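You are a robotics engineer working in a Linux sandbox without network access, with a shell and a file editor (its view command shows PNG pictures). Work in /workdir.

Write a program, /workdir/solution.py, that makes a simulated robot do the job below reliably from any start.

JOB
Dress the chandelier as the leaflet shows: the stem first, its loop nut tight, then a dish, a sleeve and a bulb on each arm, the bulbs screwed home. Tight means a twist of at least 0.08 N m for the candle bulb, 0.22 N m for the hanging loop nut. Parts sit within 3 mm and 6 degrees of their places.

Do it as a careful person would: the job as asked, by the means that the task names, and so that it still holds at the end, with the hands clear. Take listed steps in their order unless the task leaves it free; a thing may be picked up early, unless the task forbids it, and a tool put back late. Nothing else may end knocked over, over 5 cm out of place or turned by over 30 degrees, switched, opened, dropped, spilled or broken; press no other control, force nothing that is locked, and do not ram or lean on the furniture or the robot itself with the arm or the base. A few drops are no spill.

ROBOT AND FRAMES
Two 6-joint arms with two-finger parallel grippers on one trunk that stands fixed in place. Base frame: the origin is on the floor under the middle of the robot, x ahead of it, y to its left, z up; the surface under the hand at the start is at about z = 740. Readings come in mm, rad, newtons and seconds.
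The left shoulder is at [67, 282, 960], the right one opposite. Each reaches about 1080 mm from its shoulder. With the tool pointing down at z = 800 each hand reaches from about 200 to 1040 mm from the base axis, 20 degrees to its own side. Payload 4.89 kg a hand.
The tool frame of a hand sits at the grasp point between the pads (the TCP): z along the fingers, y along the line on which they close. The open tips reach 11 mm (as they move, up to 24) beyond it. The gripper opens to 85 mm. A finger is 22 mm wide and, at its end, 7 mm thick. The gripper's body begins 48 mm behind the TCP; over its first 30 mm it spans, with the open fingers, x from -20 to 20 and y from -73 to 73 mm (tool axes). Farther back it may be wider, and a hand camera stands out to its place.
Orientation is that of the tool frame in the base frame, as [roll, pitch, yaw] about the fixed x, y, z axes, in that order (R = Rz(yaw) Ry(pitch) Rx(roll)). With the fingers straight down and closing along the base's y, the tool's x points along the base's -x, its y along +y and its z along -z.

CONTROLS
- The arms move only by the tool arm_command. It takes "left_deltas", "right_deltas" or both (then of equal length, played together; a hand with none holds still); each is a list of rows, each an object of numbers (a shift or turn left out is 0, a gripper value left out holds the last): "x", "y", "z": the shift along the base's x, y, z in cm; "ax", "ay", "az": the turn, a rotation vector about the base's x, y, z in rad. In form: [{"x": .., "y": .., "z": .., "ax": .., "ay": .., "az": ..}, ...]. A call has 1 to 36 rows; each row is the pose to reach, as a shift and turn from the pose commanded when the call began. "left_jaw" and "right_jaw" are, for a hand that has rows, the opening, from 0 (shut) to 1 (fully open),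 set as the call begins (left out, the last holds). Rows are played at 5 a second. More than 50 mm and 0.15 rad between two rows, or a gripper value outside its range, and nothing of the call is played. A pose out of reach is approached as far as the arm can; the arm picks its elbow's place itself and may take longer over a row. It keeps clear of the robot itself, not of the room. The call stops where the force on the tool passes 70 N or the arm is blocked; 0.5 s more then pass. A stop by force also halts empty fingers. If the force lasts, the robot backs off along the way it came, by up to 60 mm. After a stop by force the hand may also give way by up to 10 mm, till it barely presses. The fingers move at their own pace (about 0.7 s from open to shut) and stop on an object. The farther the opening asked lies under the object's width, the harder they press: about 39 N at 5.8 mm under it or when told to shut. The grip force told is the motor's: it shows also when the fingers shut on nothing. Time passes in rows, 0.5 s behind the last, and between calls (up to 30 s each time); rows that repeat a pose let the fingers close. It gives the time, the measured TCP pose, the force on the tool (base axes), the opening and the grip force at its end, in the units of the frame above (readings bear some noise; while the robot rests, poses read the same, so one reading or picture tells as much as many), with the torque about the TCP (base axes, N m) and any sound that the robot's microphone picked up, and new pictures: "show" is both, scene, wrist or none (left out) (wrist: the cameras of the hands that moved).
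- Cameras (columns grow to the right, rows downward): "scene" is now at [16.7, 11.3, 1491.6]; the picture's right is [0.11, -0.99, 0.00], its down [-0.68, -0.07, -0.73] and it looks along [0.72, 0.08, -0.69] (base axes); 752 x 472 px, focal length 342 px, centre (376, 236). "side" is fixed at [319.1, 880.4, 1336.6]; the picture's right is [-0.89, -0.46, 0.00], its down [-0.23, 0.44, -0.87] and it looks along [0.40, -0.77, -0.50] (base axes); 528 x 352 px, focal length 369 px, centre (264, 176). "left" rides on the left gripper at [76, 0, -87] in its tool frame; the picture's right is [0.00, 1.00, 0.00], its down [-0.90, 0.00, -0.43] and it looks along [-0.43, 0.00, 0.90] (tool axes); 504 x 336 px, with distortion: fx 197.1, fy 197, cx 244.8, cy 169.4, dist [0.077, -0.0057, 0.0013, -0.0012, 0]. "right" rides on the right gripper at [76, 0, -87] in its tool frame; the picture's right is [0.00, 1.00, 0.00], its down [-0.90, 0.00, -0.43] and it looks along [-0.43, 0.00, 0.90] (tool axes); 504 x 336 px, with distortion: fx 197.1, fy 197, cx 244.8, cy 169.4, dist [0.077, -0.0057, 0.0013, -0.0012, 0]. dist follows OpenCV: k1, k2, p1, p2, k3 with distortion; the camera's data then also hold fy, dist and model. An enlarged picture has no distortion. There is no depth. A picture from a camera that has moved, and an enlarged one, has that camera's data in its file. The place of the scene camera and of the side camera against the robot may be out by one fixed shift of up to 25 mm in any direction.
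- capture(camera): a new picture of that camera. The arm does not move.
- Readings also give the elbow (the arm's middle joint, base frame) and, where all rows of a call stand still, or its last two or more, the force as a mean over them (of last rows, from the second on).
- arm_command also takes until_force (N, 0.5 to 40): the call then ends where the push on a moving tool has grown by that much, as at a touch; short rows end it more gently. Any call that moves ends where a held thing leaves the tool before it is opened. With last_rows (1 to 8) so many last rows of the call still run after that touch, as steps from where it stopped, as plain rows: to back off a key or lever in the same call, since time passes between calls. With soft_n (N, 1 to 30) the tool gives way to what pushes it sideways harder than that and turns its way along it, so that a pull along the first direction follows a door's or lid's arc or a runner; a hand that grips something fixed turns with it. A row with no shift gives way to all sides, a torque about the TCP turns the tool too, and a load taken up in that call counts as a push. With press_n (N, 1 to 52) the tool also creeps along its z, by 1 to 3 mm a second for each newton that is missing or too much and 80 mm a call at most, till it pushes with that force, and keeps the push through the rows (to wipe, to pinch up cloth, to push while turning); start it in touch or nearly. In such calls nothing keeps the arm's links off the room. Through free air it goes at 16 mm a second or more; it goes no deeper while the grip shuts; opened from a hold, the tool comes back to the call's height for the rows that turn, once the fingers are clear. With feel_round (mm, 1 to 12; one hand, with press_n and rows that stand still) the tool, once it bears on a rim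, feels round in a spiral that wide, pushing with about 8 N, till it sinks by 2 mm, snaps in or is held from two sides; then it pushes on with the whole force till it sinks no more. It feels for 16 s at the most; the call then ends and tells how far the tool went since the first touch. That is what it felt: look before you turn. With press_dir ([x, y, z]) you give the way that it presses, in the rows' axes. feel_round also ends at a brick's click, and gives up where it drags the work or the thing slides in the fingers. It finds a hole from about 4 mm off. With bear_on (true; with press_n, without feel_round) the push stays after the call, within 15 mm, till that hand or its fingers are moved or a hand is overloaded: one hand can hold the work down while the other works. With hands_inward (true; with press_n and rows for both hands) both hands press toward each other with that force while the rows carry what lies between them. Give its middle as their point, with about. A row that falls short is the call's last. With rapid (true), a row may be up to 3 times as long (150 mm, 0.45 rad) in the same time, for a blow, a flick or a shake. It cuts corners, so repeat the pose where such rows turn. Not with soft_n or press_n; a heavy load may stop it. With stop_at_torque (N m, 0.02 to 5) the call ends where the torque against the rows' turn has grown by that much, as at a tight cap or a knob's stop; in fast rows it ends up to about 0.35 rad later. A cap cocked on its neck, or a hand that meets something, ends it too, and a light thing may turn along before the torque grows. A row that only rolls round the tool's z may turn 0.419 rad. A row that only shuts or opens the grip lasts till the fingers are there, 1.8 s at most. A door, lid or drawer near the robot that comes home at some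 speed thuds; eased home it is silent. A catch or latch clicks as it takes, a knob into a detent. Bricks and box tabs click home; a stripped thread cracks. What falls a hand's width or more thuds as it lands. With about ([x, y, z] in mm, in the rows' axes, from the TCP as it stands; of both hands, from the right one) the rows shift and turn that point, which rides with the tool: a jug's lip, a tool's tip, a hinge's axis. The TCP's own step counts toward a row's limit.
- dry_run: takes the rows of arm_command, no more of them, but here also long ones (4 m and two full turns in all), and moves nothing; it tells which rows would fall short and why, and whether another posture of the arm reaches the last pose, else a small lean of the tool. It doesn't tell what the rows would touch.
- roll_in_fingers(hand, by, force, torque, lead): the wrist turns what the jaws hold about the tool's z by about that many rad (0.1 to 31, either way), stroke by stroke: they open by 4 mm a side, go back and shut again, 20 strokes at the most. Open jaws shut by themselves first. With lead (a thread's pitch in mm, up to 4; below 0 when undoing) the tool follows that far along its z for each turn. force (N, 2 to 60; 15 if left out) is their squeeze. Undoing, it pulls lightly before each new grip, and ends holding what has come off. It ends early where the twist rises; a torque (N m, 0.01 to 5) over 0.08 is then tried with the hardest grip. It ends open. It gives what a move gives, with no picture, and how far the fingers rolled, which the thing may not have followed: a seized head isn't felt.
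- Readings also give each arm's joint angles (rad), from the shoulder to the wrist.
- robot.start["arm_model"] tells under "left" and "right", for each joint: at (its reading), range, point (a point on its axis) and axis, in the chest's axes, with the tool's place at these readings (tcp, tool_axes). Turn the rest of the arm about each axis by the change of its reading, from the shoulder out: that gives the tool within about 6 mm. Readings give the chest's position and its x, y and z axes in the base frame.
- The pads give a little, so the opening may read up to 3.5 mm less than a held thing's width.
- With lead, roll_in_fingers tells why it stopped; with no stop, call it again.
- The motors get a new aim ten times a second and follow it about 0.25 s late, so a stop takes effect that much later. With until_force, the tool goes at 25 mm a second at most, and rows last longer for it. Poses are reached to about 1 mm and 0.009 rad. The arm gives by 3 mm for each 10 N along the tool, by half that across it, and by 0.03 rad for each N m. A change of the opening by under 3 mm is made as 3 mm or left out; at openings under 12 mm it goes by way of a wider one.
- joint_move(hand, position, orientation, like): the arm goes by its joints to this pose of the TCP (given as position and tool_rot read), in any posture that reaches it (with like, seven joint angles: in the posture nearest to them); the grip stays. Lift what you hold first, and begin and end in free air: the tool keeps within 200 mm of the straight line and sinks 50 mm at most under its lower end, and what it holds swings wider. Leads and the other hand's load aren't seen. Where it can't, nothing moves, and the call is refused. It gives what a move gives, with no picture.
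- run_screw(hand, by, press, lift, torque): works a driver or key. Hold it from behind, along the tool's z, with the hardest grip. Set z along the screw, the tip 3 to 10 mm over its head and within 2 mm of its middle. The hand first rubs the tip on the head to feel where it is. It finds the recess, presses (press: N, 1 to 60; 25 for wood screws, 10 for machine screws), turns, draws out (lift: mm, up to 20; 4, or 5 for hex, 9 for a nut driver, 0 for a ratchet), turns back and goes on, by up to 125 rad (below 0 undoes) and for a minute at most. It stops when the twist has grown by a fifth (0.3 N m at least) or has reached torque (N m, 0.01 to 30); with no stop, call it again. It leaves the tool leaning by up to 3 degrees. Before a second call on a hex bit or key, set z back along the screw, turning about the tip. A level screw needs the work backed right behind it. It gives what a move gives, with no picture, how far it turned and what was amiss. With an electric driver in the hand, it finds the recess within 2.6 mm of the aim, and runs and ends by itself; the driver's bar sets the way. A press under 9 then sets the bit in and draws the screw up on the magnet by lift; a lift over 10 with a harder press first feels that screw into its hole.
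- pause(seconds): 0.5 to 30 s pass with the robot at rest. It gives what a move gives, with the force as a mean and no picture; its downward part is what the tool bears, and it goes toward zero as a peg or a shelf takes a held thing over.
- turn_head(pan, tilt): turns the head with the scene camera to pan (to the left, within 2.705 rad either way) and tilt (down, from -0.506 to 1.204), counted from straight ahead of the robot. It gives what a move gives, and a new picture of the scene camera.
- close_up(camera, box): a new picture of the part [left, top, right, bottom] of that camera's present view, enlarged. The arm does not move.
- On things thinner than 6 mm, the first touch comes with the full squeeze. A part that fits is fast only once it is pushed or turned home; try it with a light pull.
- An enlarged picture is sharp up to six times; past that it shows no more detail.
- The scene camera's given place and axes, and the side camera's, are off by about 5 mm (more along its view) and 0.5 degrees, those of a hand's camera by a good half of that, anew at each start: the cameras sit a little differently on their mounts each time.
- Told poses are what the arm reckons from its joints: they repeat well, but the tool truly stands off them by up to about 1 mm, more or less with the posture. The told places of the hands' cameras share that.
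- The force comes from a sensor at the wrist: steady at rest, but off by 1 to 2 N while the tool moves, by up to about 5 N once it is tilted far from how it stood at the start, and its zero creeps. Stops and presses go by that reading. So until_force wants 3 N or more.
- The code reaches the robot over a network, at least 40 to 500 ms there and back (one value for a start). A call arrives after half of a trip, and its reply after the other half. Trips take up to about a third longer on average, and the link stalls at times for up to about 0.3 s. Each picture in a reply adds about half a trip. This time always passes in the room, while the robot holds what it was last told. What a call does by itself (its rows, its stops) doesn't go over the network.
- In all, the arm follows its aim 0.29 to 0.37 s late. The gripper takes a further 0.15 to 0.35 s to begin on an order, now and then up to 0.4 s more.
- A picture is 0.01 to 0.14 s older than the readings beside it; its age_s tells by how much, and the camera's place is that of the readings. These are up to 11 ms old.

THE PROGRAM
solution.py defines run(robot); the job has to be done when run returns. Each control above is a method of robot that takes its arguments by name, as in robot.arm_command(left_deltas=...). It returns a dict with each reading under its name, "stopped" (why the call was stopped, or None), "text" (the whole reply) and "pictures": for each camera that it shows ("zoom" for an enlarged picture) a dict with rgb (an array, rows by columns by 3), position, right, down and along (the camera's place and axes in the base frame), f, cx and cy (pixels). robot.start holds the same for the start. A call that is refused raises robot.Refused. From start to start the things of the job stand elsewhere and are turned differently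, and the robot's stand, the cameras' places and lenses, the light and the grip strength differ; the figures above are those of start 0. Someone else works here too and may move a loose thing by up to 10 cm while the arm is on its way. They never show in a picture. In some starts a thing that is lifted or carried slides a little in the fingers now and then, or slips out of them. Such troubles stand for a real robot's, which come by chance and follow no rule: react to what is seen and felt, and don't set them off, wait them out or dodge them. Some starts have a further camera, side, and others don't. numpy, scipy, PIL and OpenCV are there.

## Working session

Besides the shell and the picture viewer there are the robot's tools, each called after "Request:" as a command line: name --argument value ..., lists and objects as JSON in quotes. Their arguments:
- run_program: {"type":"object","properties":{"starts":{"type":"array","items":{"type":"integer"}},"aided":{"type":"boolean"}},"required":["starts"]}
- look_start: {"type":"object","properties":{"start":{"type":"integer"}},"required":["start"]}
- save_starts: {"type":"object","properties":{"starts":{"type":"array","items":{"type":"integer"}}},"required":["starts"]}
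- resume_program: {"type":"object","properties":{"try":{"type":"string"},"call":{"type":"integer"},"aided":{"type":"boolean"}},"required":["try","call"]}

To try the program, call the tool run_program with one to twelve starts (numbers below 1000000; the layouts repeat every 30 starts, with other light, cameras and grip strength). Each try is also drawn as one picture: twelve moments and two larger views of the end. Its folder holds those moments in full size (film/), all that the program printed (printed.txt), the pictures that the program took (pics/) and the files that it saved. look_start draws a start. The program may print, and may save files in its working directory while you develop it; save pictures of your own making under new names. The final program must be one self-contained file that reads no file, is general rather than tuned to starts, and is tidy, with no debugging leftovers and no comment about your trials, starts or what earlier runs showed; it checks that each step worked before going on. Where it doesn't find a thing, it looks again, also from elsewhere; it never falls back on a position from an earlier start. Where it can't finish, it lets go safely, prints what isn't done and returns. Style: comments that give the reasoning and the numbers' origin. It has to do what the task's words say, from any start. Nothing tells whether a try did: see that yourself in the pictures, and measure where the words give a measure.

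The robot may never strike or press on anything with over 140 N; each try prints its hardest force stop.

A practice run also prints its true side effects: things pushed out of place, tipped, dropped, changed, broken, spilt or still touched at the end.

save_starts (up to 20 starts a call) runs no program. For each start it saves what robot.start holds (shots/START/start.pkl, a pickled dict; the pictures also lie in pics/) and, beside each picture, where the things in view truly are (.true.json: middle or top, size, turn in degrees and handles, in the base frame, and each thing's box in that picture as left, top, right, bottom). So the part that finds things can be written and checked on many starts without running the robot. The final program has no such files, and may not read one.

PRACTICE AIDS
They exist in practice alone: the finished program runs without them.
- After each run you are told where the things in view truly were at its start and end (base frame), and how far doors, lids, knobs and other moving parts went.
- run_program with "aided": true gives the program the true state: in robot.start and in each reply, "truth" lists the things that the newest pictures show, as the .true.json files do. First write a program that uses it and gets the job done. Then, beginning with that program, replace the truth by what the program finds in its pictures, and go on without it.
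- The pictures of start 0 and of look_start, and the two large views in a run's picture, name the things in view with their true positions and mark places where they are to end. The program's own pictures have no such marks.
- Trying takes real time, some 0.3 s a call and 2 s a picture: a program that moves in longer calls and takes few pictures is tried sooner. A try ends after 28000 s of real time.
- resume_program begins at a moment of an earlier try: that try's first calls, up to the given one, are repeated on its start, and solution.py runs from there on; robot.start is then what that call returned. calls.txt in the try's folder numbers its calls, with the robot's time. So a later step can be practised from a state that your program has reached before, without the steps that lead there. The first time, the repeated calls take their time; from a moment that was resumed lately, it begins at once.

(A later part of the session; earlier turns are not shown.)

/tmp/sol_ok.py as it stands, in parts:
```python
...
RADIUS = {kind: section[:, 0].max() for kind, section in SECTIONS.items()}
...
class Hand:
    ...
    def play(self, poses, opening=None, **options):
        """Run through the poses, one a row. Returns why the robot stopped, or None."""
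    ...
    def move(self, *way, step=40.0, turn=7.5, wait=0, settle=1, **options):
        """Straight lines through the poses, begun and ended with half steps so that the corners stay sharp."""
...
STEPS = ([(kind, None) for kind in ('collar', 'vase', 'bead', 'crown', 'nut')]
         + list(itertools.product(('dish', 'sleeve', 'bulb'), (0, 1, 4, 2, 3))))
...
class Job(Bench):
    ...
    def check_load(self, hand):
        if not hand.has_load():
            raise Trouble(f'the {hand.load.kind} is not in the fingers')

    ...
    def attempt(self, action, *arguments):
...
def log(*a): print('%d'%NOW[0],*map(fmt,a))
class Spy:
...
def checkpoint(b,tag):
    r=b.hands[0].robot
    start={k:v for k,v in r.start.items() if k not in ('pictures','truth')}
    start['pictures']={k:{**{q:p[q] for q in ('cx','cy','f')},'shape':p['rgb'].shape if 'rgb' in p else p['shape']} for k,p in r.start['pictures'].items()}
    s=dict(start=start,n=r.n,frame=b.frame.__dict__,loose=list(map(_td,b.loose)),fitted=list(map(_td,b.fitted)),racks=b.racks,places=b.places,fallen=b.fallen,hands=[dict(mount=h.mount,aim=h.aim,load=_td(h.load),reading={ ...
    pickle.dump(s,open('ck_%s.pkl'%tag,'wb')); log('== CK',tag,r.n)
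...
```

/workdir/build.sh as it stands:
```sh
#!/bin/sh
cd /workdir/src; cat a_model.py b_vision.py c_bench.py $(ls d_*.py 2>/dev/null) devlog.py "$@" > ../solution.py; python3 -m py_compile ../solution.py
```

```bash
cd /workdir && sed -n 56,70p runs/015_start101/printed.txt | cut -c1-260; sed -n 20,32p runs/014_start1/printed.txt | cut -c1-200; grep -E "TROUBLE|not there|anew|met " runs/015_start1{02,03,20}/printed.txt | cut -c1-160 | head -20
```

```text
379 after 30 [ 0.1 -0.2 -0.6] 0.76 0.00
379 == CK 07 141
379 plan dish[782.3 379.  739.5] s0.85 left [-10.  30.] [0. 0.] 10.59
390 shut 31 dish[782.2 379.1 739.8] s0.87 [-0.1  0.6  0. ] w 54.70 42.1
391 TROUBLE the dish is not in the fingers [[[776.  380.  830.4  -9.8  30.1], 39.60, stopped in row 6 (left hand): the held thing left the tool; the commanded pose is now the measured one]]
394 inspect 32 [sleeve[890.1 354.4 747.7] s0.77, dish[788.  208.8 739.9] s0.72, dish[881.8 185.4 739.9] s0.70, sleeve[890.1 418.5 747.7] s0.68, dish[779.4 378.3 740.1] s0.63, sleeve[889.9 290.6 747.9] s0.61, sleeve[949.5 322.6 748. ] s0.57, sleeve[949.8 386.3 
394 plan dish[779.4 378.3 740.1] s0.63 left [-10.  30.] [0. 0.] 10.59
404 shut 33 dish[780.1 378.2 739.7] s0.88 [ 0.   0.2 -0.5] w 54.70 42.4
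411 beside 34 az -40.00 11.63 held [-0.3  0.3 -0.5] [-0.3 -0.7] 0.70 0.70 target [-0.1 -0.2] 0.77 w 54.70
418 down 64.52 of 64.30 [ 0.1 -0.4] [ 0.6 -1.2  0.9] w 54.70 row's line, as far along as the tool got
422 after 35 [-0.2 -0.6 -0.5] 0.79 -0.00
422 == CK 08 159
422 plan dish[788.  208.8 739.9] s0.72 left [-20.  35.] [0. 0.] 11.70
434 shut 36 dish[788.6 209.5 739.7] s0.82 [ 0.1 -0.   0.4] w 56.00 42.2
439 beside 37 az -40.00 12.00 held [ 0.3 -0.1  0.1] [0.1 0. ] 0.74 0.74 target [0.1 0. ] 0.76 w 56.00
152 beside 19 az 50.00 22.99 held [ 0.9  0.9 -0.9] [0.  0.1] 0.64 target [ 0.8 -0.1] 0.62 w 56.10
157 down 29.02 of 31.00 [-0.2 -0.1] [-0.9  0.   1.3] w 56.10 
160 after 20 [ 0.4 -0.2 -1.2] 0.73 [ 7.9 10. ]
160 CK stem 69
160 plan nut[ 795.2 -362.1  739.9] s0.71 loop115 right [75. 35.] [0. 0.] 11.70
172 shut 21 nut[ 794.8 -361.3  740. ] s0.59 loop115 [ 0.5 -0.6 -0.5] w 27.10 23.6 [-1.   0.3 -1.7]
174 LOST nut [ 792.9 -367.5  826.6   74.9   35. ] 0.00 stopped in row 6 (right hand): the held thing left the tool; the commanded pose is now the measured one
174 TROUBLE the nut is not in the fingers
182 plan nut[ 793.4 -358.8  740. ] s0.64 loop75 right [35. 35.] [0. 0.] 11.70
196 shut 23 nut[ 795.  -359.5  740. ] s0.48 loop80 [-0.3  0.2  0.1] w 27.10 24.0 [-0.1  0.1 -1.6]
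202 beside 24 az 95.00 21.68 held [-0.7  1.1 -0.4] [-0.1  0.2] 0.74 target [0.1 0.7] 0.61 w 27.10
206 down 7.52 [ 0.2 -0.1] [-1.1  1.  -1.3] ose now lies on the row's line, as far along as the tool got
208 pressed 7.52 [-0.9  1.   1.2] [  7. -12.  -7.]
runs/015_start102/printed.txt:94 not there 12 []
runs/015_start102/printed.txt:191 anew 23 nut[ 811.6 -333.   739.8] s0.76 loop153 1.00 True -99.00
runs/015_start102/printed.txt:369 TROUBLE the left hand did not get to its place: None []
runs/015_start102/printed.txt:371 TROUBLE the left hand did not get to its place: None []
runs/015_start102/printed.txt:373 TROUBLE the left hand did not get to its place: None []
runs/015_start102/printed.txt:375 TROUBLE the left hand did not get to its place: None []
runs/015_start102/printed.txt:377 TROUBLE the left hand did not get to its place: None []
runs/015_start102/printed.txt:379 TROUBLE the left hand did not get to its place: None []
runs/015_start102/printed.txt:384 TROUBLE the left hand did not get to its place: None []
runs/015_start102/printed.txt:386 TROUBLE the left hand did not get to its place: None []
runs/015_start102/printed.txt:388 TROUBLE the left hand did not get to its place: None []
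runs/015_start102/printed.txt:390 TROUBLE the left hand did not get to its place: None []
runs/015_start102/printed.txt:392 TROUBLE the left hand did not get to its place: None []
runs/015_start102/printed.txt:394 TROUBLE the left hand did not get to its place: None []
runs/015_start103/printed.txt:182 anew 21 nut[ 812.4 -346.9  740. ] s0.44 loop148 1.00 False 12
runs/015_start103/printed.txt:191 anew 22 nut[ 812.2 -346.8  740. ] s0.42 loop55 1.00 False 12
runs/015_start103/printed.txt:201 anew 23 nut[ 812.3 -347.   739.9] s0.43 loop91 1.00 False 12
runs/015_start103/printed.txt:364 TROUBLE the left hand did not get to its place: None []
runs/015_start103/printed.txt:367 TROUBLE the left hand did not get to its place: None []
runs/015_start103/printed.txt:369 TROUBLE the left hand did not get to its place: None []
```

```bash
cd /workdir && cat > src/drop.py <<'EOF'
STEPS[:]=[(k,None) for k in ('collar','vase','bead','crown','nut')]+[(k,a) for k in ('dish','sleeve','bulb') for a in (0,1)]
def run(robot):
    rng=np.random.default_rng(int(robot.start['pictures']['scene']['rgb'].sum())%100000)
    job=Job(Spy(robot)); old=job.grasp; todo=[0]
    def grasp(pick):
        ok=old(pick)
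        if ok and todo[0]:
            todo[0]-=1; hand=pick.hand
            hand.move(hand.pose+[*rng.uniform(-4,4,2),-8,0,rng.choice([-1,1])*rng.uniform(4,14)])
            hand.play([hand.pose]*4,opening=min(85,2*RADIUS[pick.thing.kind]+12)); hand.play([hand.pose],opening=0)
            log('DROPPED',pick.thing); job.check_load(hand)
        return ok
    job.grasp=grasp; job.screw=lambda thing: setattr(thing,'foot',thing.foot)
    job.attempt(job.measure)
    for i,(kind,arm) in enumerate(STEPS):
        checkpoint(job,'%02d'%i); todo[0]=1
        try: job.attempt(job.step,kind,arm)
        except Trouble as t: log('FAILED',kind,t)
    print('\n'*3)
EOF
./build.sh drop.py
```

```text
(no output)
```

Request:
run_program --starts '[5,7,9,10]' --aided true

```text
start 5: the program ran to its end; ended at 1309 s after 396 calls; force stops 0; side effects: none; picture: runs/017_start5/film.png
truly, at the start (base frame, mm): blue drip dish middle [777.0, 153.0, 748.0], turned -57.0 degrees; candle sleeve middle [890.0, 419.0, 778.0], turned -90.0 degrees; blue drip dish middle [722.0, 347.0, 748.0], turned -95.0 degrees; candle sleeve middle [890.0, 355.0, 778.0], turned -90.0 degrees; blue drip dish middle [751.0, 479.0, 748.0], turned -72.0 degrees; candle sleeve middle [890.0, 291.0, 778.0], turned -90.0 degrees; blue drip dish middle [689.0, 240.0, 748.0], turned -104.0 degrees; candle sleeve middle [950.0, 387.0, 778.0], turned -90.0 degrees; blue drip dish middle [819.0, 374.0, 748.0], turned -85.0 degrees; candle sleeve middle [950.0, 323.0, 778.0], turned -90.0 degrees; brass collar middle [713.0, -118.0, 747.0], turned -73.0 degrees; blue pottery vase middle [729.0, -285.0, 767.0], turned -74.0 degrees; white china bead middle [794.0, -411.0,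 757.0], turned -102.0 degrees; brass crown middle [818.0, -109.0, 748.0], turned -67.0 degrees; candle bulb middle [890.0, -231.0, 791.0], turned -90.0 degrees; candle bulb middle [890.0, -295.0, 791.0], turned -90.0 degrees
truly, at the end (base frame, mm): blue drip dish middle [777.0, 153.0, 748.0], turned -57.0 degrees; candle sleeve middle [996.0, 416.0, 758.0], turned -93.0 degrees; blue drip dish middle [879.0, 149.0, 828.0], turned -118.0 degrees; candle sleeve middle [851.0, 423.0, 753.0], turned 3.0 degrees; blue drip dish middle [751.0, 479.0, 748.0], turned -72.0 degrees; candle sleeve middle [965.0, 30.0, 854.0], turned -35.0 degrees; blue drip dish middle [965.0, 30.0, 828.0], turned -154.0 degrees; candle sleeve middle [950.0, 387.0, 778.0], turned -90.0 degrees; blue drip dish middle [818.0, 374.0, 748.0], turned -85.0 degrees; candle sleeve middle [879.0, 148.0, 854.0], turned -55.0 degrees; brass collar middle [839.0, 30.0, 827.0], turned -40.0 degrees; blue pottery vase middle [841.0, 30.0, 862.0], turned -18.0 degrees; white china bead middle [840.0, 30.0, 908.0], turned -130.0 degrees; brass crown middle [841.0, 30.0, 933.0], turned -63.0 degrees; candle bulb middle [891.0, -228.0, 791.0], turned -89.0 degrees; candle bulb middle [884.0, -260.0, 776.0], turned 80.0 degrees
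0.1  30.2], 0.00, None]]
1073 inspect 93 [sleeve[951.2 321.2 740.1] s0.73, dish[775.6 152.4 740.1] s0.72, dish[817.7 373.8 740.3] s0.68, sleeve[951.4 387.6 740.1] s0.61, sleeve[968.9 418.4 753.3] s0.56 ax[57.  -5.5], sleeve[852.8 391.8 754.1] s0.56 ax[-4.7 57.1]]
1073 plan sleeve[951.2 321.2 740.1] s0.73 left [-70.  35.] [0. 0.] 11.70
1099 shut 94 sleeve[950.1 322.8 747.4] s0.98 [ 0.1  0.5 -0.1] w 27.30 26.0
1104 beside 95 az -35.00 12.00 held [0.3 0.1 5.9] [0.2 0.1] 0.86 0.86 target [-0.5 -0.4] 0.69 w 27.30
1111 down 61.99 of 60.30 [0.1 0. ] [-1.4  0.1  1.6] w 27.30 row's line, as far along as the tool got
1114 after 96 [-0.4 -0.5 -1.2] 0.86 0.00
1114 == CK 09 353
1114 plan bulb[ 888.4 -358.9  744.1] s0.91 right [90. 40.] [0. 0.] 9.28
1135 shut 97 bulb[ 889.4 -359.   743.9] s1.00 [0.3 0.3 0.6] w 33.60 25.5
1142 DROPPED bulb[ 888.4 -358.9  744.1] s0.91
1142 TROUBLE the bulb is not in the fingers [[[ 889.3 -355.9  863.1   90.2   35.4], 0.00, None]]
1146 inspect 98 [bulb[ 889.1 -295.4  744.2] s0.98, bulb[ 888.4 -358.5  744. ] s0.98, bulb[ 948.8 -327.4  744.1] s0.96, bulb[ 949.  -263.7  744.4] s0.95, bulb[ 889.4 -231.9  744.2] s0.89, nut[ 790.5 -288.7  739.9] s0.62 loop-23]
1146 plan bulb[ 888.4 -358.5  744. ] s0.98 right [90. 40.] [0. 0.] 9.56
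1200 shut 99 bulb[ 888.6 -358.5  743.9] s1.00 [0.1 0.1 0.5] w 33.20 25.7
1205 beside 100 az 50.00 12.00 held [-1.   0.5 -0.9] [-0.1  0. ] 0.96 0.96 target [-0.5  0.4] 0.88 w 33.20
1210 down 7.84 of 6.60 [0.1 0.4] [0.1 0.2 0.3] w 33.20 row's line, as far along as the tool got
1213 after 101 [-0.5  0.8  0.1] 1.00 -0.00
1213 == CK 10 375
1213 plan bulb[ 889.4 -295.5  743.9] s0.94 right [20. 45.] [0. 0.] 8.94
1235 shut 102 bulb[ 888.7 -294.9  743.9] s1.00 [ 0.  -0.2 -0.2] w 31.50 25.3
1242 DROPPED bulb[ 889.4 -295.5  743.9] s0.94
1242 TROUBLE the bulb is not in the fingers [[[ 888.3 -295.7  863.1   20.1   37.2], 0.00, None]]
1244 inspect 103 [bulb[ 948.9 -327.9  744.1] s0.97, bulb[ 948.8 -263.4  744.2] s0.95, bulb[ 838.  -256.7  773.3] s0.63 ax[55.8 -5.3], nut[ 790.  -289.8  740. ] s0.60 loop12, bulb[ 890.2 -227.   743.8] s0.58]
1244 plan bulb[ 948.9 -327.9  744.1] s0.97 right [85. 40.] [0. 0.] 9.34
1293 shut 104 bulb[ 949.3 -327.6  743.9] s1.00 [-0.2 -0.2  0.2] w 32.80 26.3
1300 beside 105 az 55.00 12.00 held [-1.   0.6 -1.4] [-0.  -0.3] 0.97 0.97 target [-0.6  0. ] 0.87 w 33.20
1305 down 7.83 of 6.60 [-0.3  0.7] [0.  0.2 0.6] w 33.20 row's line, as far along as the tool got
1308 after 106 [-0.6  0.5 -0.1] 0.98 -0.00

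start 7: the program ran to its end; ended at 2856 s after 721 calls; force stops 0; side effects: ch vase broken; picture: runs/017_start7/film.png
truly, at the start (base frame, mm): blue drip dish middle [709.0, 195.0, 748.0], turned -91.0 degrees; candle sleeve middle [890.0, 419.0, 778.0], turned -90.0 degrees; blue drip dish middle [709.0, 273.0, 748.0], turned -102.0 degrees; candle sleeve middle [890.0, 355.0, 778.0], turned -90.0 degrees; blue drip dish middle [688.0, 400.0, 748.0], turned -98.0 degrees; candle sleeve middle [890.0, 291.0, 778.0], turned -90.0 degrees; blue drip dish middle [808.0, 304.0, 748.0], turned -111.0 degrees; candle sleeve middle [950.0, 387.0, 778.0], turned -90.0 degrees; blue drip dish middle [784.0, 401.0, 748.0], turned -85.0 degrees; candle sleeve middle [950.0, 323.0, 778.0], turned -90.0 degrees; brass collar middle [829.0, -177.0, 747.0], turned -103.0 degrees; blue pottery vase middle [721.0, -263.0, 767.0], turned -96.0 degrees; white china bead middle [827.0, -398.0, 757.0], turned -80.0 degrees; brass crown middle [730.0, -98.0, 748.0], turned -74.0 degrees; candle bulb middle [890.0, -231.0, 791.0], turned -90.0 degrees; candle bulb middle [890.0, -295.0, 791.0], turned -90.0 degrees
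truly, at the end (base frame, mm): blue drip dish middle [711.0, 196.0, 748.0], turned -94.0 degrees; candle sleeve middle [822.0, 435.0, 762.0], turned 175.0 degrees; blue drip dish middle [878.0, 149.0, 828.0], turned -97.0 degrees; candle sleeve middle [825.0, 357.0, 753.0], turned -152.0 degrees; blue drip dish middle [965.0, 30.0, 828.0], turned -154.0 degrees; candle sleeve middle [965.0, 30.0, 854.0], turned -19.0 degrees; blue drip dish middle [808.0, 304.0, 748.0], turned -111.0 degrees; candle sleeve middle [879.0, 148.0, 854.0], turned -115.0 degrees; blue drip dish middle [784.0, 401.0, 748.0], turned -85.0 degrees; candle sleeve middle [950.0, 323.0, 778.0], turned -90.0 degrees; brass collar middle [840.0, 29.0, 828.0], turned 18.0 degrees; blue pottery vase middle [-2574.0, -7032.0, -60005.0], turned -136.0 degrees; white china bead middle [840.0, 30.0, 853.0], turned -179.0 degrees; brass crown middle [717.0, -87.0, 748.0], turned -81.0 degrees; candle bulb middle [887.0, -130.0, 756.0], turned 39.0 degrees; candle bulb middle [918.0, -283.0, 776.0], turned -125.0 degrees
s0.75
2589 TROUBLE the sleeve is not in the fingers [[[889.1 355.1 865.9  -9.9  40.7], 0.00, None]]
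2591 inspect 167 [sleeve[951.9 322.1 740.5] s0.75, sleeve[950.3 387.1 747.5] s0.74, dish[807.5 304.2 740.1] s0.71, sleeve[839.6 331.4 753.6] s0.68 ax[-26.9  50.6], sleeve[796.3 424.5 762. ] s0.60 ax[53.2 21.3], dish[783.3 401.6 739.7] s0.48]
2591 plan sleeve[950.3 387.1 747.5] s0.74 left [-10.  35.] [0. 0.] 11.70
2624 shut 168 sleeve[949.9 387.1 747.5] s0.97 [0.2 0.1 0.2] w 26.80 33.2
2629 beside 169 az -35.00 12.00 held [ 0.4  0.4 -0. ] [ 0.  -0.3] 0.91 0.91 target [0.  0.2] 0.69 w 26.80
2636 down 60.98 of 60.30 [ 0.4 -0.3] [-0.2 -0.5  0.8] w 26.80 row's line, as far along as the tool got
2639 after 170 [ 0.4  0.1 -0.8] 0.87 -0.00
2639 == CK 09 675
2639 plan bulb[ 890.  -232.2  744.4] s0.83 right [275.  35.] [0. 0.] 7.33
2669 shut 171 bulb[ 891.4 -232.2  743.7] s0.87 [-0.  -0.1  0.4] w 33.20 32.3
2677 DROPPED bulb[ 890.  -232.2  744.4] s0.83
2677 TROUBLE the bulb is not in the fingers [[[ 888.2 -233.9  863.8  275.1   47.2], 0.00, None]]
2690 inspect 172 [bulb[ 950.3 -262.7  744.3] s0.89, bulb[ 890.6 -294.6  744.1] s0.84, bulb[ 950.6 -326.6  744.1] s0.83, bulb[850.3 -95.1 757. ] s0.51 ax[ 41.6 -39.4]]
2690 plan bulb[ 890.2 -358.8  744. ] s0.92 right [90. 40.] [0. 0.] 9.26
2741 shut 173 bulb[ 890.8 -359.5  743.7] s0.90 [-0.3  0.3  0.1] w 33.60 32.5
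2748 beside 174 az 55.00 12.00 held [ 1.1  0.9 -1.6] [-0.  -0.1] 0.85 0.85 target [0.2 0.3] 0.87 w 32.90
2753 down 8.14 of 6.60 [0.4 0.2] [ 1.5 -1.1 -0.2] w 33.60 row's line, as far along as the tool got
2756 after 175 [0.4 0.3 0.6] 1.00 0.00
2756 == CK 10 699
2756 plan bulb[ 890.2 -295.8  743.8] s0.84 right [15. 40.] [0. 0.] 8.55
2778 shut 176 bulb[ 891.  -294.8  743.7] s0.88 [ 0.  -0.4  0.1] w 32.90 32.7
2786 DROPPED bulb[ 890.2 -295.8  743.8] s0.84
2786 TROUBLE the bulb is not in the fingers [[[ 889.4 -292.3  862.9   15.    28.5], 0.00, None]]
2788 inspect 177 [bulb[ 950.6 -327.7  744.1] s0.74, bulb[ 950.5 -262.6  744.1] s0.69, bulb[851.4 -94.3 748.6] s0.60 ax[ 38.8 -40.4], bulb[ 883.3 -254.   773.2] s0.52 ax[ 43. -36.]]
2788 plan bulb[ 950.6 -327.7  744.1] s0.74 right [95. 40.] [0. 0.] 2.48
2831 shut 178 bulb[ 950.6 -328.3  743.8] s0.81 [-0.1  0.3 -0.4] w 32.90 32.9
2846 beside 179 az 355.00 9.00 held [ 2.1  0.3 -2. ] [-0.2  0.2] 0.96 0.96 target [1.8 0.1] 0.88 w 32.90
2852 down 8.47 of 6.60 [ 0.  -0.2] [ 2.3 -2.2 -0.1] w 32.90 row's line, as far along as the tool got
2855 after 180 [1.2 0.4 0.5] 0.95 0.00

start 9: the program ran to its end; ended at 2673 s after 659 calls; force stops 0; side effects: ch vase broken; picture: runs/017_start9/film.png
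truly, at the start (base frame, mm): blue drip dish middle [747.0, 215.0, 748.0], turned -63.0 degrees; candle sleeve middle [890.0, 419.0, 778.0], turned -90.0 degrees; blue drip dish middle [707.0, 347.0, 748.0], turned -92.0 degrees; candle sleeve middle [890.0, 355.0, 778.0], turned -90.0 degrees; blue drip dish middle [782.0, 471.0, 748.0], turned -106.0 degrees; candle sleeve middle [890.0, 291.0, 778.0], turned -90.0 degrees; blue drip dish middle [918.0, 204.0, 748.0], turned -79.0 degrees; candle sleeve middle [950.0, 387.0, 778.0], turned -90.0 degrees; blue drip dish middle [804.0, 345.0, 748.0], turned -85.0 degrees; candle sleeve middle [950.0, 323.0, 778.0], turned -90.0 degrees; brass collar middle [696.0, -138.0, 747.0], turned -110.0 degrees; blue pottery vase middle [679.0, -271.0, 767.0], turned -92.0 degrees; white china bead middle [780.0, -251.0, 757.0], turned -57.0 degrees; brass crown middle [823.0, -149.0, 748.0], turned -107.0 degrees; candle bulb middle [890.0, -231.0, 791.0], turned -90.0 degrees; candle bulb middle [890.0, -295.0, 791.0], turned -90.0 degrees
truly, at the end (base frame, mm): blue drip dish middle [879.0, 149.0, 828.0], turned -82.0 degrees; candle sleeve middle [834.0, 413.0, 753.0], turned -86.0 degrees; blue drip dish middle [965.0, 30.0, 828.0], turned -140.0 degrees; candle sleeve middle [948.0, 416.0, 761.0], turned -69.0 degrees; blue drip dish middle [782.0, 471.0, 748.0], turned -106.0 degrees; candle sleeve middle [965.0, 30.0, 854.0], turned -134.0 degrees; blue drip dish middle [918.0, 204.0, 748.0], turned -79.0 degrees; candle sleeve middle [951.0, 386.0, 778.0], turned -91.0 degrees; blue drip dish middle [804.0, 345.0, 748.0], turned -85.0 degrees; candle sleeve middle [879.0, 149.0, 854.0], turned -50.0 degrees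; brass collar middle [839.0, 30.0, 828.0], turned -137.0 degrees; blue pottery vase middle [-2527.0, -7038.0, -60009.0], turned -45.0 degrees; white china bead middle [840.0, 30.0, 852.0], turned -29.0 degrees; brass crown middle [835.0, -140.0, 748.0], turned -117.0 degrees; candle bulb middle [730.0, -260.0, 756.0], turned 176.0 degrees; candle bulb middle [814.0, -331.0, 756.0], turned -47.0 degrees
.2 405.1 762.1] s0.65 ax[53.8 19.8], sleeve[950.  323.2 748.1] s0.63, sleeve[951.7 385.6 747.8] s0.63, dish[781.5 471.3 740. ] s0.59, sleeve[804.4 409.5 753.9] s0.57 ax[57.1  4.7]]
2319 plan sleeve[950.  323.2 748.1] s0.63 left [-75.  35.] [0. 0.] 11.70
2357 shut 156 sleeve[949.8 322.7 747.5] s0.96 [0.6 0.8 0.2] w 27.20 25.2
2362 beside 157 az -35.00 12.00 held [-0.3 -0.3 -0.7] [ 0.3 -0.1] 0.83 0.83 target [-0.2 -0.4] 0.69 w 27.20
2370 down 60.85 of 60.30 [ 0.6 -0.1] [-1.8 -0.8  0.5] w 27.20 row's line, as far along as the tool got
2374 after 158 [ 0.2 -0.5 -1.3] 0.84 0.00
2374 == CK 09 608
2374 plan bulb[ 890.  -231.3  744.5] s0.86 right [275.  35.] [0. 0.] 7.35
2405 shut 159 bulb[ 891.  -231.5  743.8] s0.99 [-0.2 -0.1  0.1] w 33.20 25.6
2413 DROPPED bulb[ 890.  -231.3  744.5] s0.86
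2413 TROUBLE the bulb is not in the fingers [[[ 891.6 -232.   863.4  275.1   21.3], 0.00, None]]
2427 inspect 160 [bulb[ 890.8 -294.5  744.1] s0.95, bulb[ 950.3 -262.8  744.2] s0.93, bulb[ 950.3 -326.5  744.2] s0.85]
2458 seek 161 []
2490 seek 162 [bulb[ 948.8 -327.   743.9] s0.84, bulb[ 888.8 -358.9  744.3] s0.83, bulb[ 889.1 -295.1  744.2] s0.81, bulb[ 732.2 -221.5  772.9] s0.76 ax[ -7.6 -55.5], bulb[ 948.8 -263.3  743.8] s0.74]
2490 plan bulb[ 888.8 -358.9  744.3] s0.83 right [90. 40.] [0. 0.] 9.73
2547 shut 163 bulb[ 890.4 -358.9  743.9] s1.00 [-0.2  0.2  0.2] w 33.60 26.2
2553 beside 164 az 55.00 12.00 held [ 1.4  0.1 -1. ] [-0.1  0.1] 0.91 0.91 target [0.4 0.3] 0.88 w 33.60
2559 down 7.44 of 6.60 [ 0.6 -0.2] [ 0.  -0.4  1.3] w 33.20 row's line, as far along as the tool got
2562 after 165 [0.5 0.3 0.3] 0.99 -0.00
2562 == CK 10 637
2562 plan bulb[ 890.6 -295.3  743.9] s0.88 right [15. 35.] [0. 0.] 8.59
2582 shut 166 bulb[ 891.2 -294.4  743.9] s1.00 [-0.4  0.1  0.2] w 32.80 25.8
2591 DROPPED bulb[ 890.6 -295.3  743.9] s0.88
2591 TROUBLE the bulb is not in the fingers [[[ 892.6 -296.9  863.3   14.9   48.8], 0.00, None]]
2593 inspect 167 [bulb[ 950.2 -262.8  744.2] s0.93, bulb[ 950.2 -326.4  744.3] s0.93, crown[ 835.  -140.6  740.2] s0.59, bulb[ 773.8 -365.6  757.2] s0.54 ax[43.6 37.2]]
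2593 plan bulb[ 950.2 -326.4  744.3] s0.93 right [85. 35.] [0. 0.] 8.70
2646 shut 168 bulb[ 950.3 -326.7  743.9] s1.00 [-0.4  0.1 -0.1] w 32.80 25.8
2662 beside 169 az 355.00 9.00 held [1.3 0.1 0.6] [-0.5 -0. ] 0.76 0.76 target [1.1 0.1] 0.87 w 32.80
2668 down 6.03 of 6.60 [ 0.4 -0.2] [-0.6 -0.7  0.8] w 32.80 row's line, as far along as the tool got
2671 after 170 [1.2 0.2 0.6] 0.93 -0.00

start 10: the program ran to its end; ended at 1360 s after 399 calls; force stops 0; side effects: none; picture: runs/017_start10/film.png
truly, at the start (base frame, mm): blue drip dish middle [722.0, 182.0, 748.0], turned -104.0 degrees; candle sleeve middle [890.0, 419.0, 778.0], turned -90.0 degrees; blue drip dish middle [705.0, 320.0, 748.0], turned -82.0 degrees; candle sleeve middle [890.0, 355.0, 778.0], turned -90.0 degrees; blue drip dish middle [769.0, 491.0, 748.0], turned -120.0 degrees; candle sleeve middle [890.0, 291.0, 778.0], turned -90.0 degrees; blue drip dish middle [899.0, 191.0, 748.0], turned -56.0 degrees; candle sleeve middle [950.0, 387.0, 778.0], turned -90.0 degrees; blue drip dish middle [811.0, 286.0, 748.0], turned -86.0 degrees; candle sleeve middle [950.0, 323.0, 778.0], turned -90.0 degrees; brass collar middle [802.0, -178.0, 747.0], turned -52.0 degrees; blue pottery vase middle [681.0, -272.0, 767.0], turned -100.0 degrees; white china bead middle [684.0, -392.0, 757.0], turned -88.0 degrees; brass crown middle [714.0, -119.0, 748.0], turned -90.0 degrees; candle bulb middle [890.0, -231.0, 791.0], turned -90.0 degrees; candle bulb middle [890.0, -295.0, 791.0], turned -90.0 degrees
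truly, at the end (base frame, mm): blue drip dish middle [878.0, 148.0, 828.0], turned -108.0 degrees; candle sleeve middle [939.0, 465.0, 758.0], turned 132.0 degrees; blue drip dish middle [965.0, 30.0, 828.0], turned -135.0 degrees; candle sleeve middle [965.0, 29.0, 854.0], turned -105.0 degrees; blue drip dish middle [769.0, 491.0, 748.0], turned -120.0 degrees; candle sleeve middle [971.0, 233.0, 753.0], turned -170.0 degrees; blue drip dish middle [899.0, 191.0, 748.0], turned -56.0 degrees; candle sleeve middle [951.0, 386.0, 778.0], turned -91.0 degrees; blue drip dish middle [811.0, 286.0, 748.0], turned -86.0 degrees; candle sleeve middle [879.0, 148.0, 854.0], turned -55.0 degrees; brass collar middle [840.0, 30.0, 827.0], turned -3.0 degrees; blue pottery vase middle [841.0, 30.0, 862.0], turned -160.0 degrees; white china bead middle [840.0, 30.0, 907.0], turned -126.0 degrees; brass crown middle [840.0, 30.0, 932.0], turned -73.0 degrees; candle bulb middle [965.0, 30.0, 924.0], turned 51.0 degrees; candle bulb middle [879.0, 149.0, 924.0], turned -56.0 degrees
.5 190.6 739.9] s0.68, sleeve[951.6 388.7 740.8] s0.65, sleeve[923.3 441.6 753.5] s0.64 ax[29.4 49.2]]
1032 plan sleeve[951.  323.4 740.9] s0.81 left [-70.  35.] [0. 0.] 11.70
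1060 shut 77 sleeve[950.1 322.5 747.7] s0.98 [-0.   0.2  0.1] w 27.10 38.2
1065 beside 78 az -35.00 12.00 held [-0.2  0.1  4.9] [ 0.1 -0.2] 0.89 0.89 target [ 0.5 -0.5] 0.62 w 27.10
1072 down 62.46 of 60.30 [-0.2  0. ] [1.1 0.1 1.8] w 27.10 row's line, as far along as the tool got
1075 after 79 [-0.  -1.  -0.9] 0.88 -0.00
1075 == CK 09 349
1075 plan bulb[ 888.1 -358.1  744.4] s0.80 right [90. 40.] [0. 0.] 9.63
1095 shut 80 bulb[ 890.  -358.9  743.7] s0.95 [0.3 0.1 0.8] w 33.70 37.8
1102 DROPPED bulb[ 888.1 -358.1  744.4] s0.80
1102 TROUBLE the bulb is not in the fingers [[[ 891.6 -359.9  863.5   90.1   44.3], 0.00, None]]
1106 inspect 81 [bulb[ 949.5 -263.2  744.4] s0.92, bulb[ 890.5 -359.   743.9] s0.92, bulb[ 890.  -295.2  744.2] s0.92, bulb[ 949.6 -326.9  744.3] s0.90, bulb[ 889.5 -231.7  744.5] s0.86, nut[ 863.7 -142.6  758.2] s0.49 ax[ 46.5 -28.5] loop418]
1106 plan bulb[ 889.5 -231.7  744.5] s0.86 right [270.  35.] [0. 0.] 7.36
1168 shut 82 bulb[ 890.5 -231.   743.9] s1.00 [ 0.3 -0.3 -0.2] w 33.70 37.5
1183 beside 83 az 45.00 12.00 held [ 0.1 -0.4 -0.8] [0.2 0.3] 0.79 0.79 target [ 0.3 -0.1] 0.87 w 33.30
1189 down 7.16 of 6.60 [0.6 0.9] [1.2 1.6 0.8] w 33.30 row's line, as far along as the tool got
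1192 after 84 [0.7 0.3 0.9] 1.00 0.00
1192 == CK 10 373
1192 plan bulb[ 890.5 -359.   743.9] s0.92 right [85. 35.] [0. 0.] 8.74
1213 shut 85 bulb[ 890.4 -358.2  743.7] s0.97 [-0.4 -0.9  0.4] w 32.70 37.6
1220 DROPPED bulb[ 890.5 -359.   743.9] s0.92
1220 TROUBLE the bulb is not in the fingers [[[ 893.1 -355.3  863.    85.    26.1], 0.00, None]]
1224 inspect 86 [bulb[ 889.4 -295.3  744.2] s0.93, bulb[ 949.4 -263.1  744.5] s0.92, bulb[ 949.5 -326.8  744.3] s0.91, nut[ 863.6 -142.4  757.8] s0.61 ax[ 45.4 -30.1] loop416]
1258 seek 87 []
1289 seek 88 [bulb[ 948.2 -326.1  744.1] s0.81, bulb[ 888.1 -294.6  744.3] s0.76, bulb[ 948.  -262.3  743.9] s0.73, bulb[ 730.7 -406.2  748.2] s0.63 ax[-25.8  49.7]]
1289 plan bulb[ 888.1 -294.6  744.3] s0.76 right [15. 45.] [0. 0.] 9.36
1342 shut 89 bulb[ 889.6 -294.6  743.8] s1.00 [ 0.  -0.   0.1] w 32.70 37.4
1350 beside 90 az 50.00 12.00 held [ 0.9 -0.4 -0.7] [ 0.1 -0.1] 0.83 0.83 target [ 0.1 -0.2] 0.78 w 32.70
1356 down 7.20 of 6.60 [0.6 0.1] [0.5 1.6 0.8] w 32.30 row's line, as far along as the tool got
1359 after 91 [ 0.1 -0.3  0.8] 1.00 0.00
```

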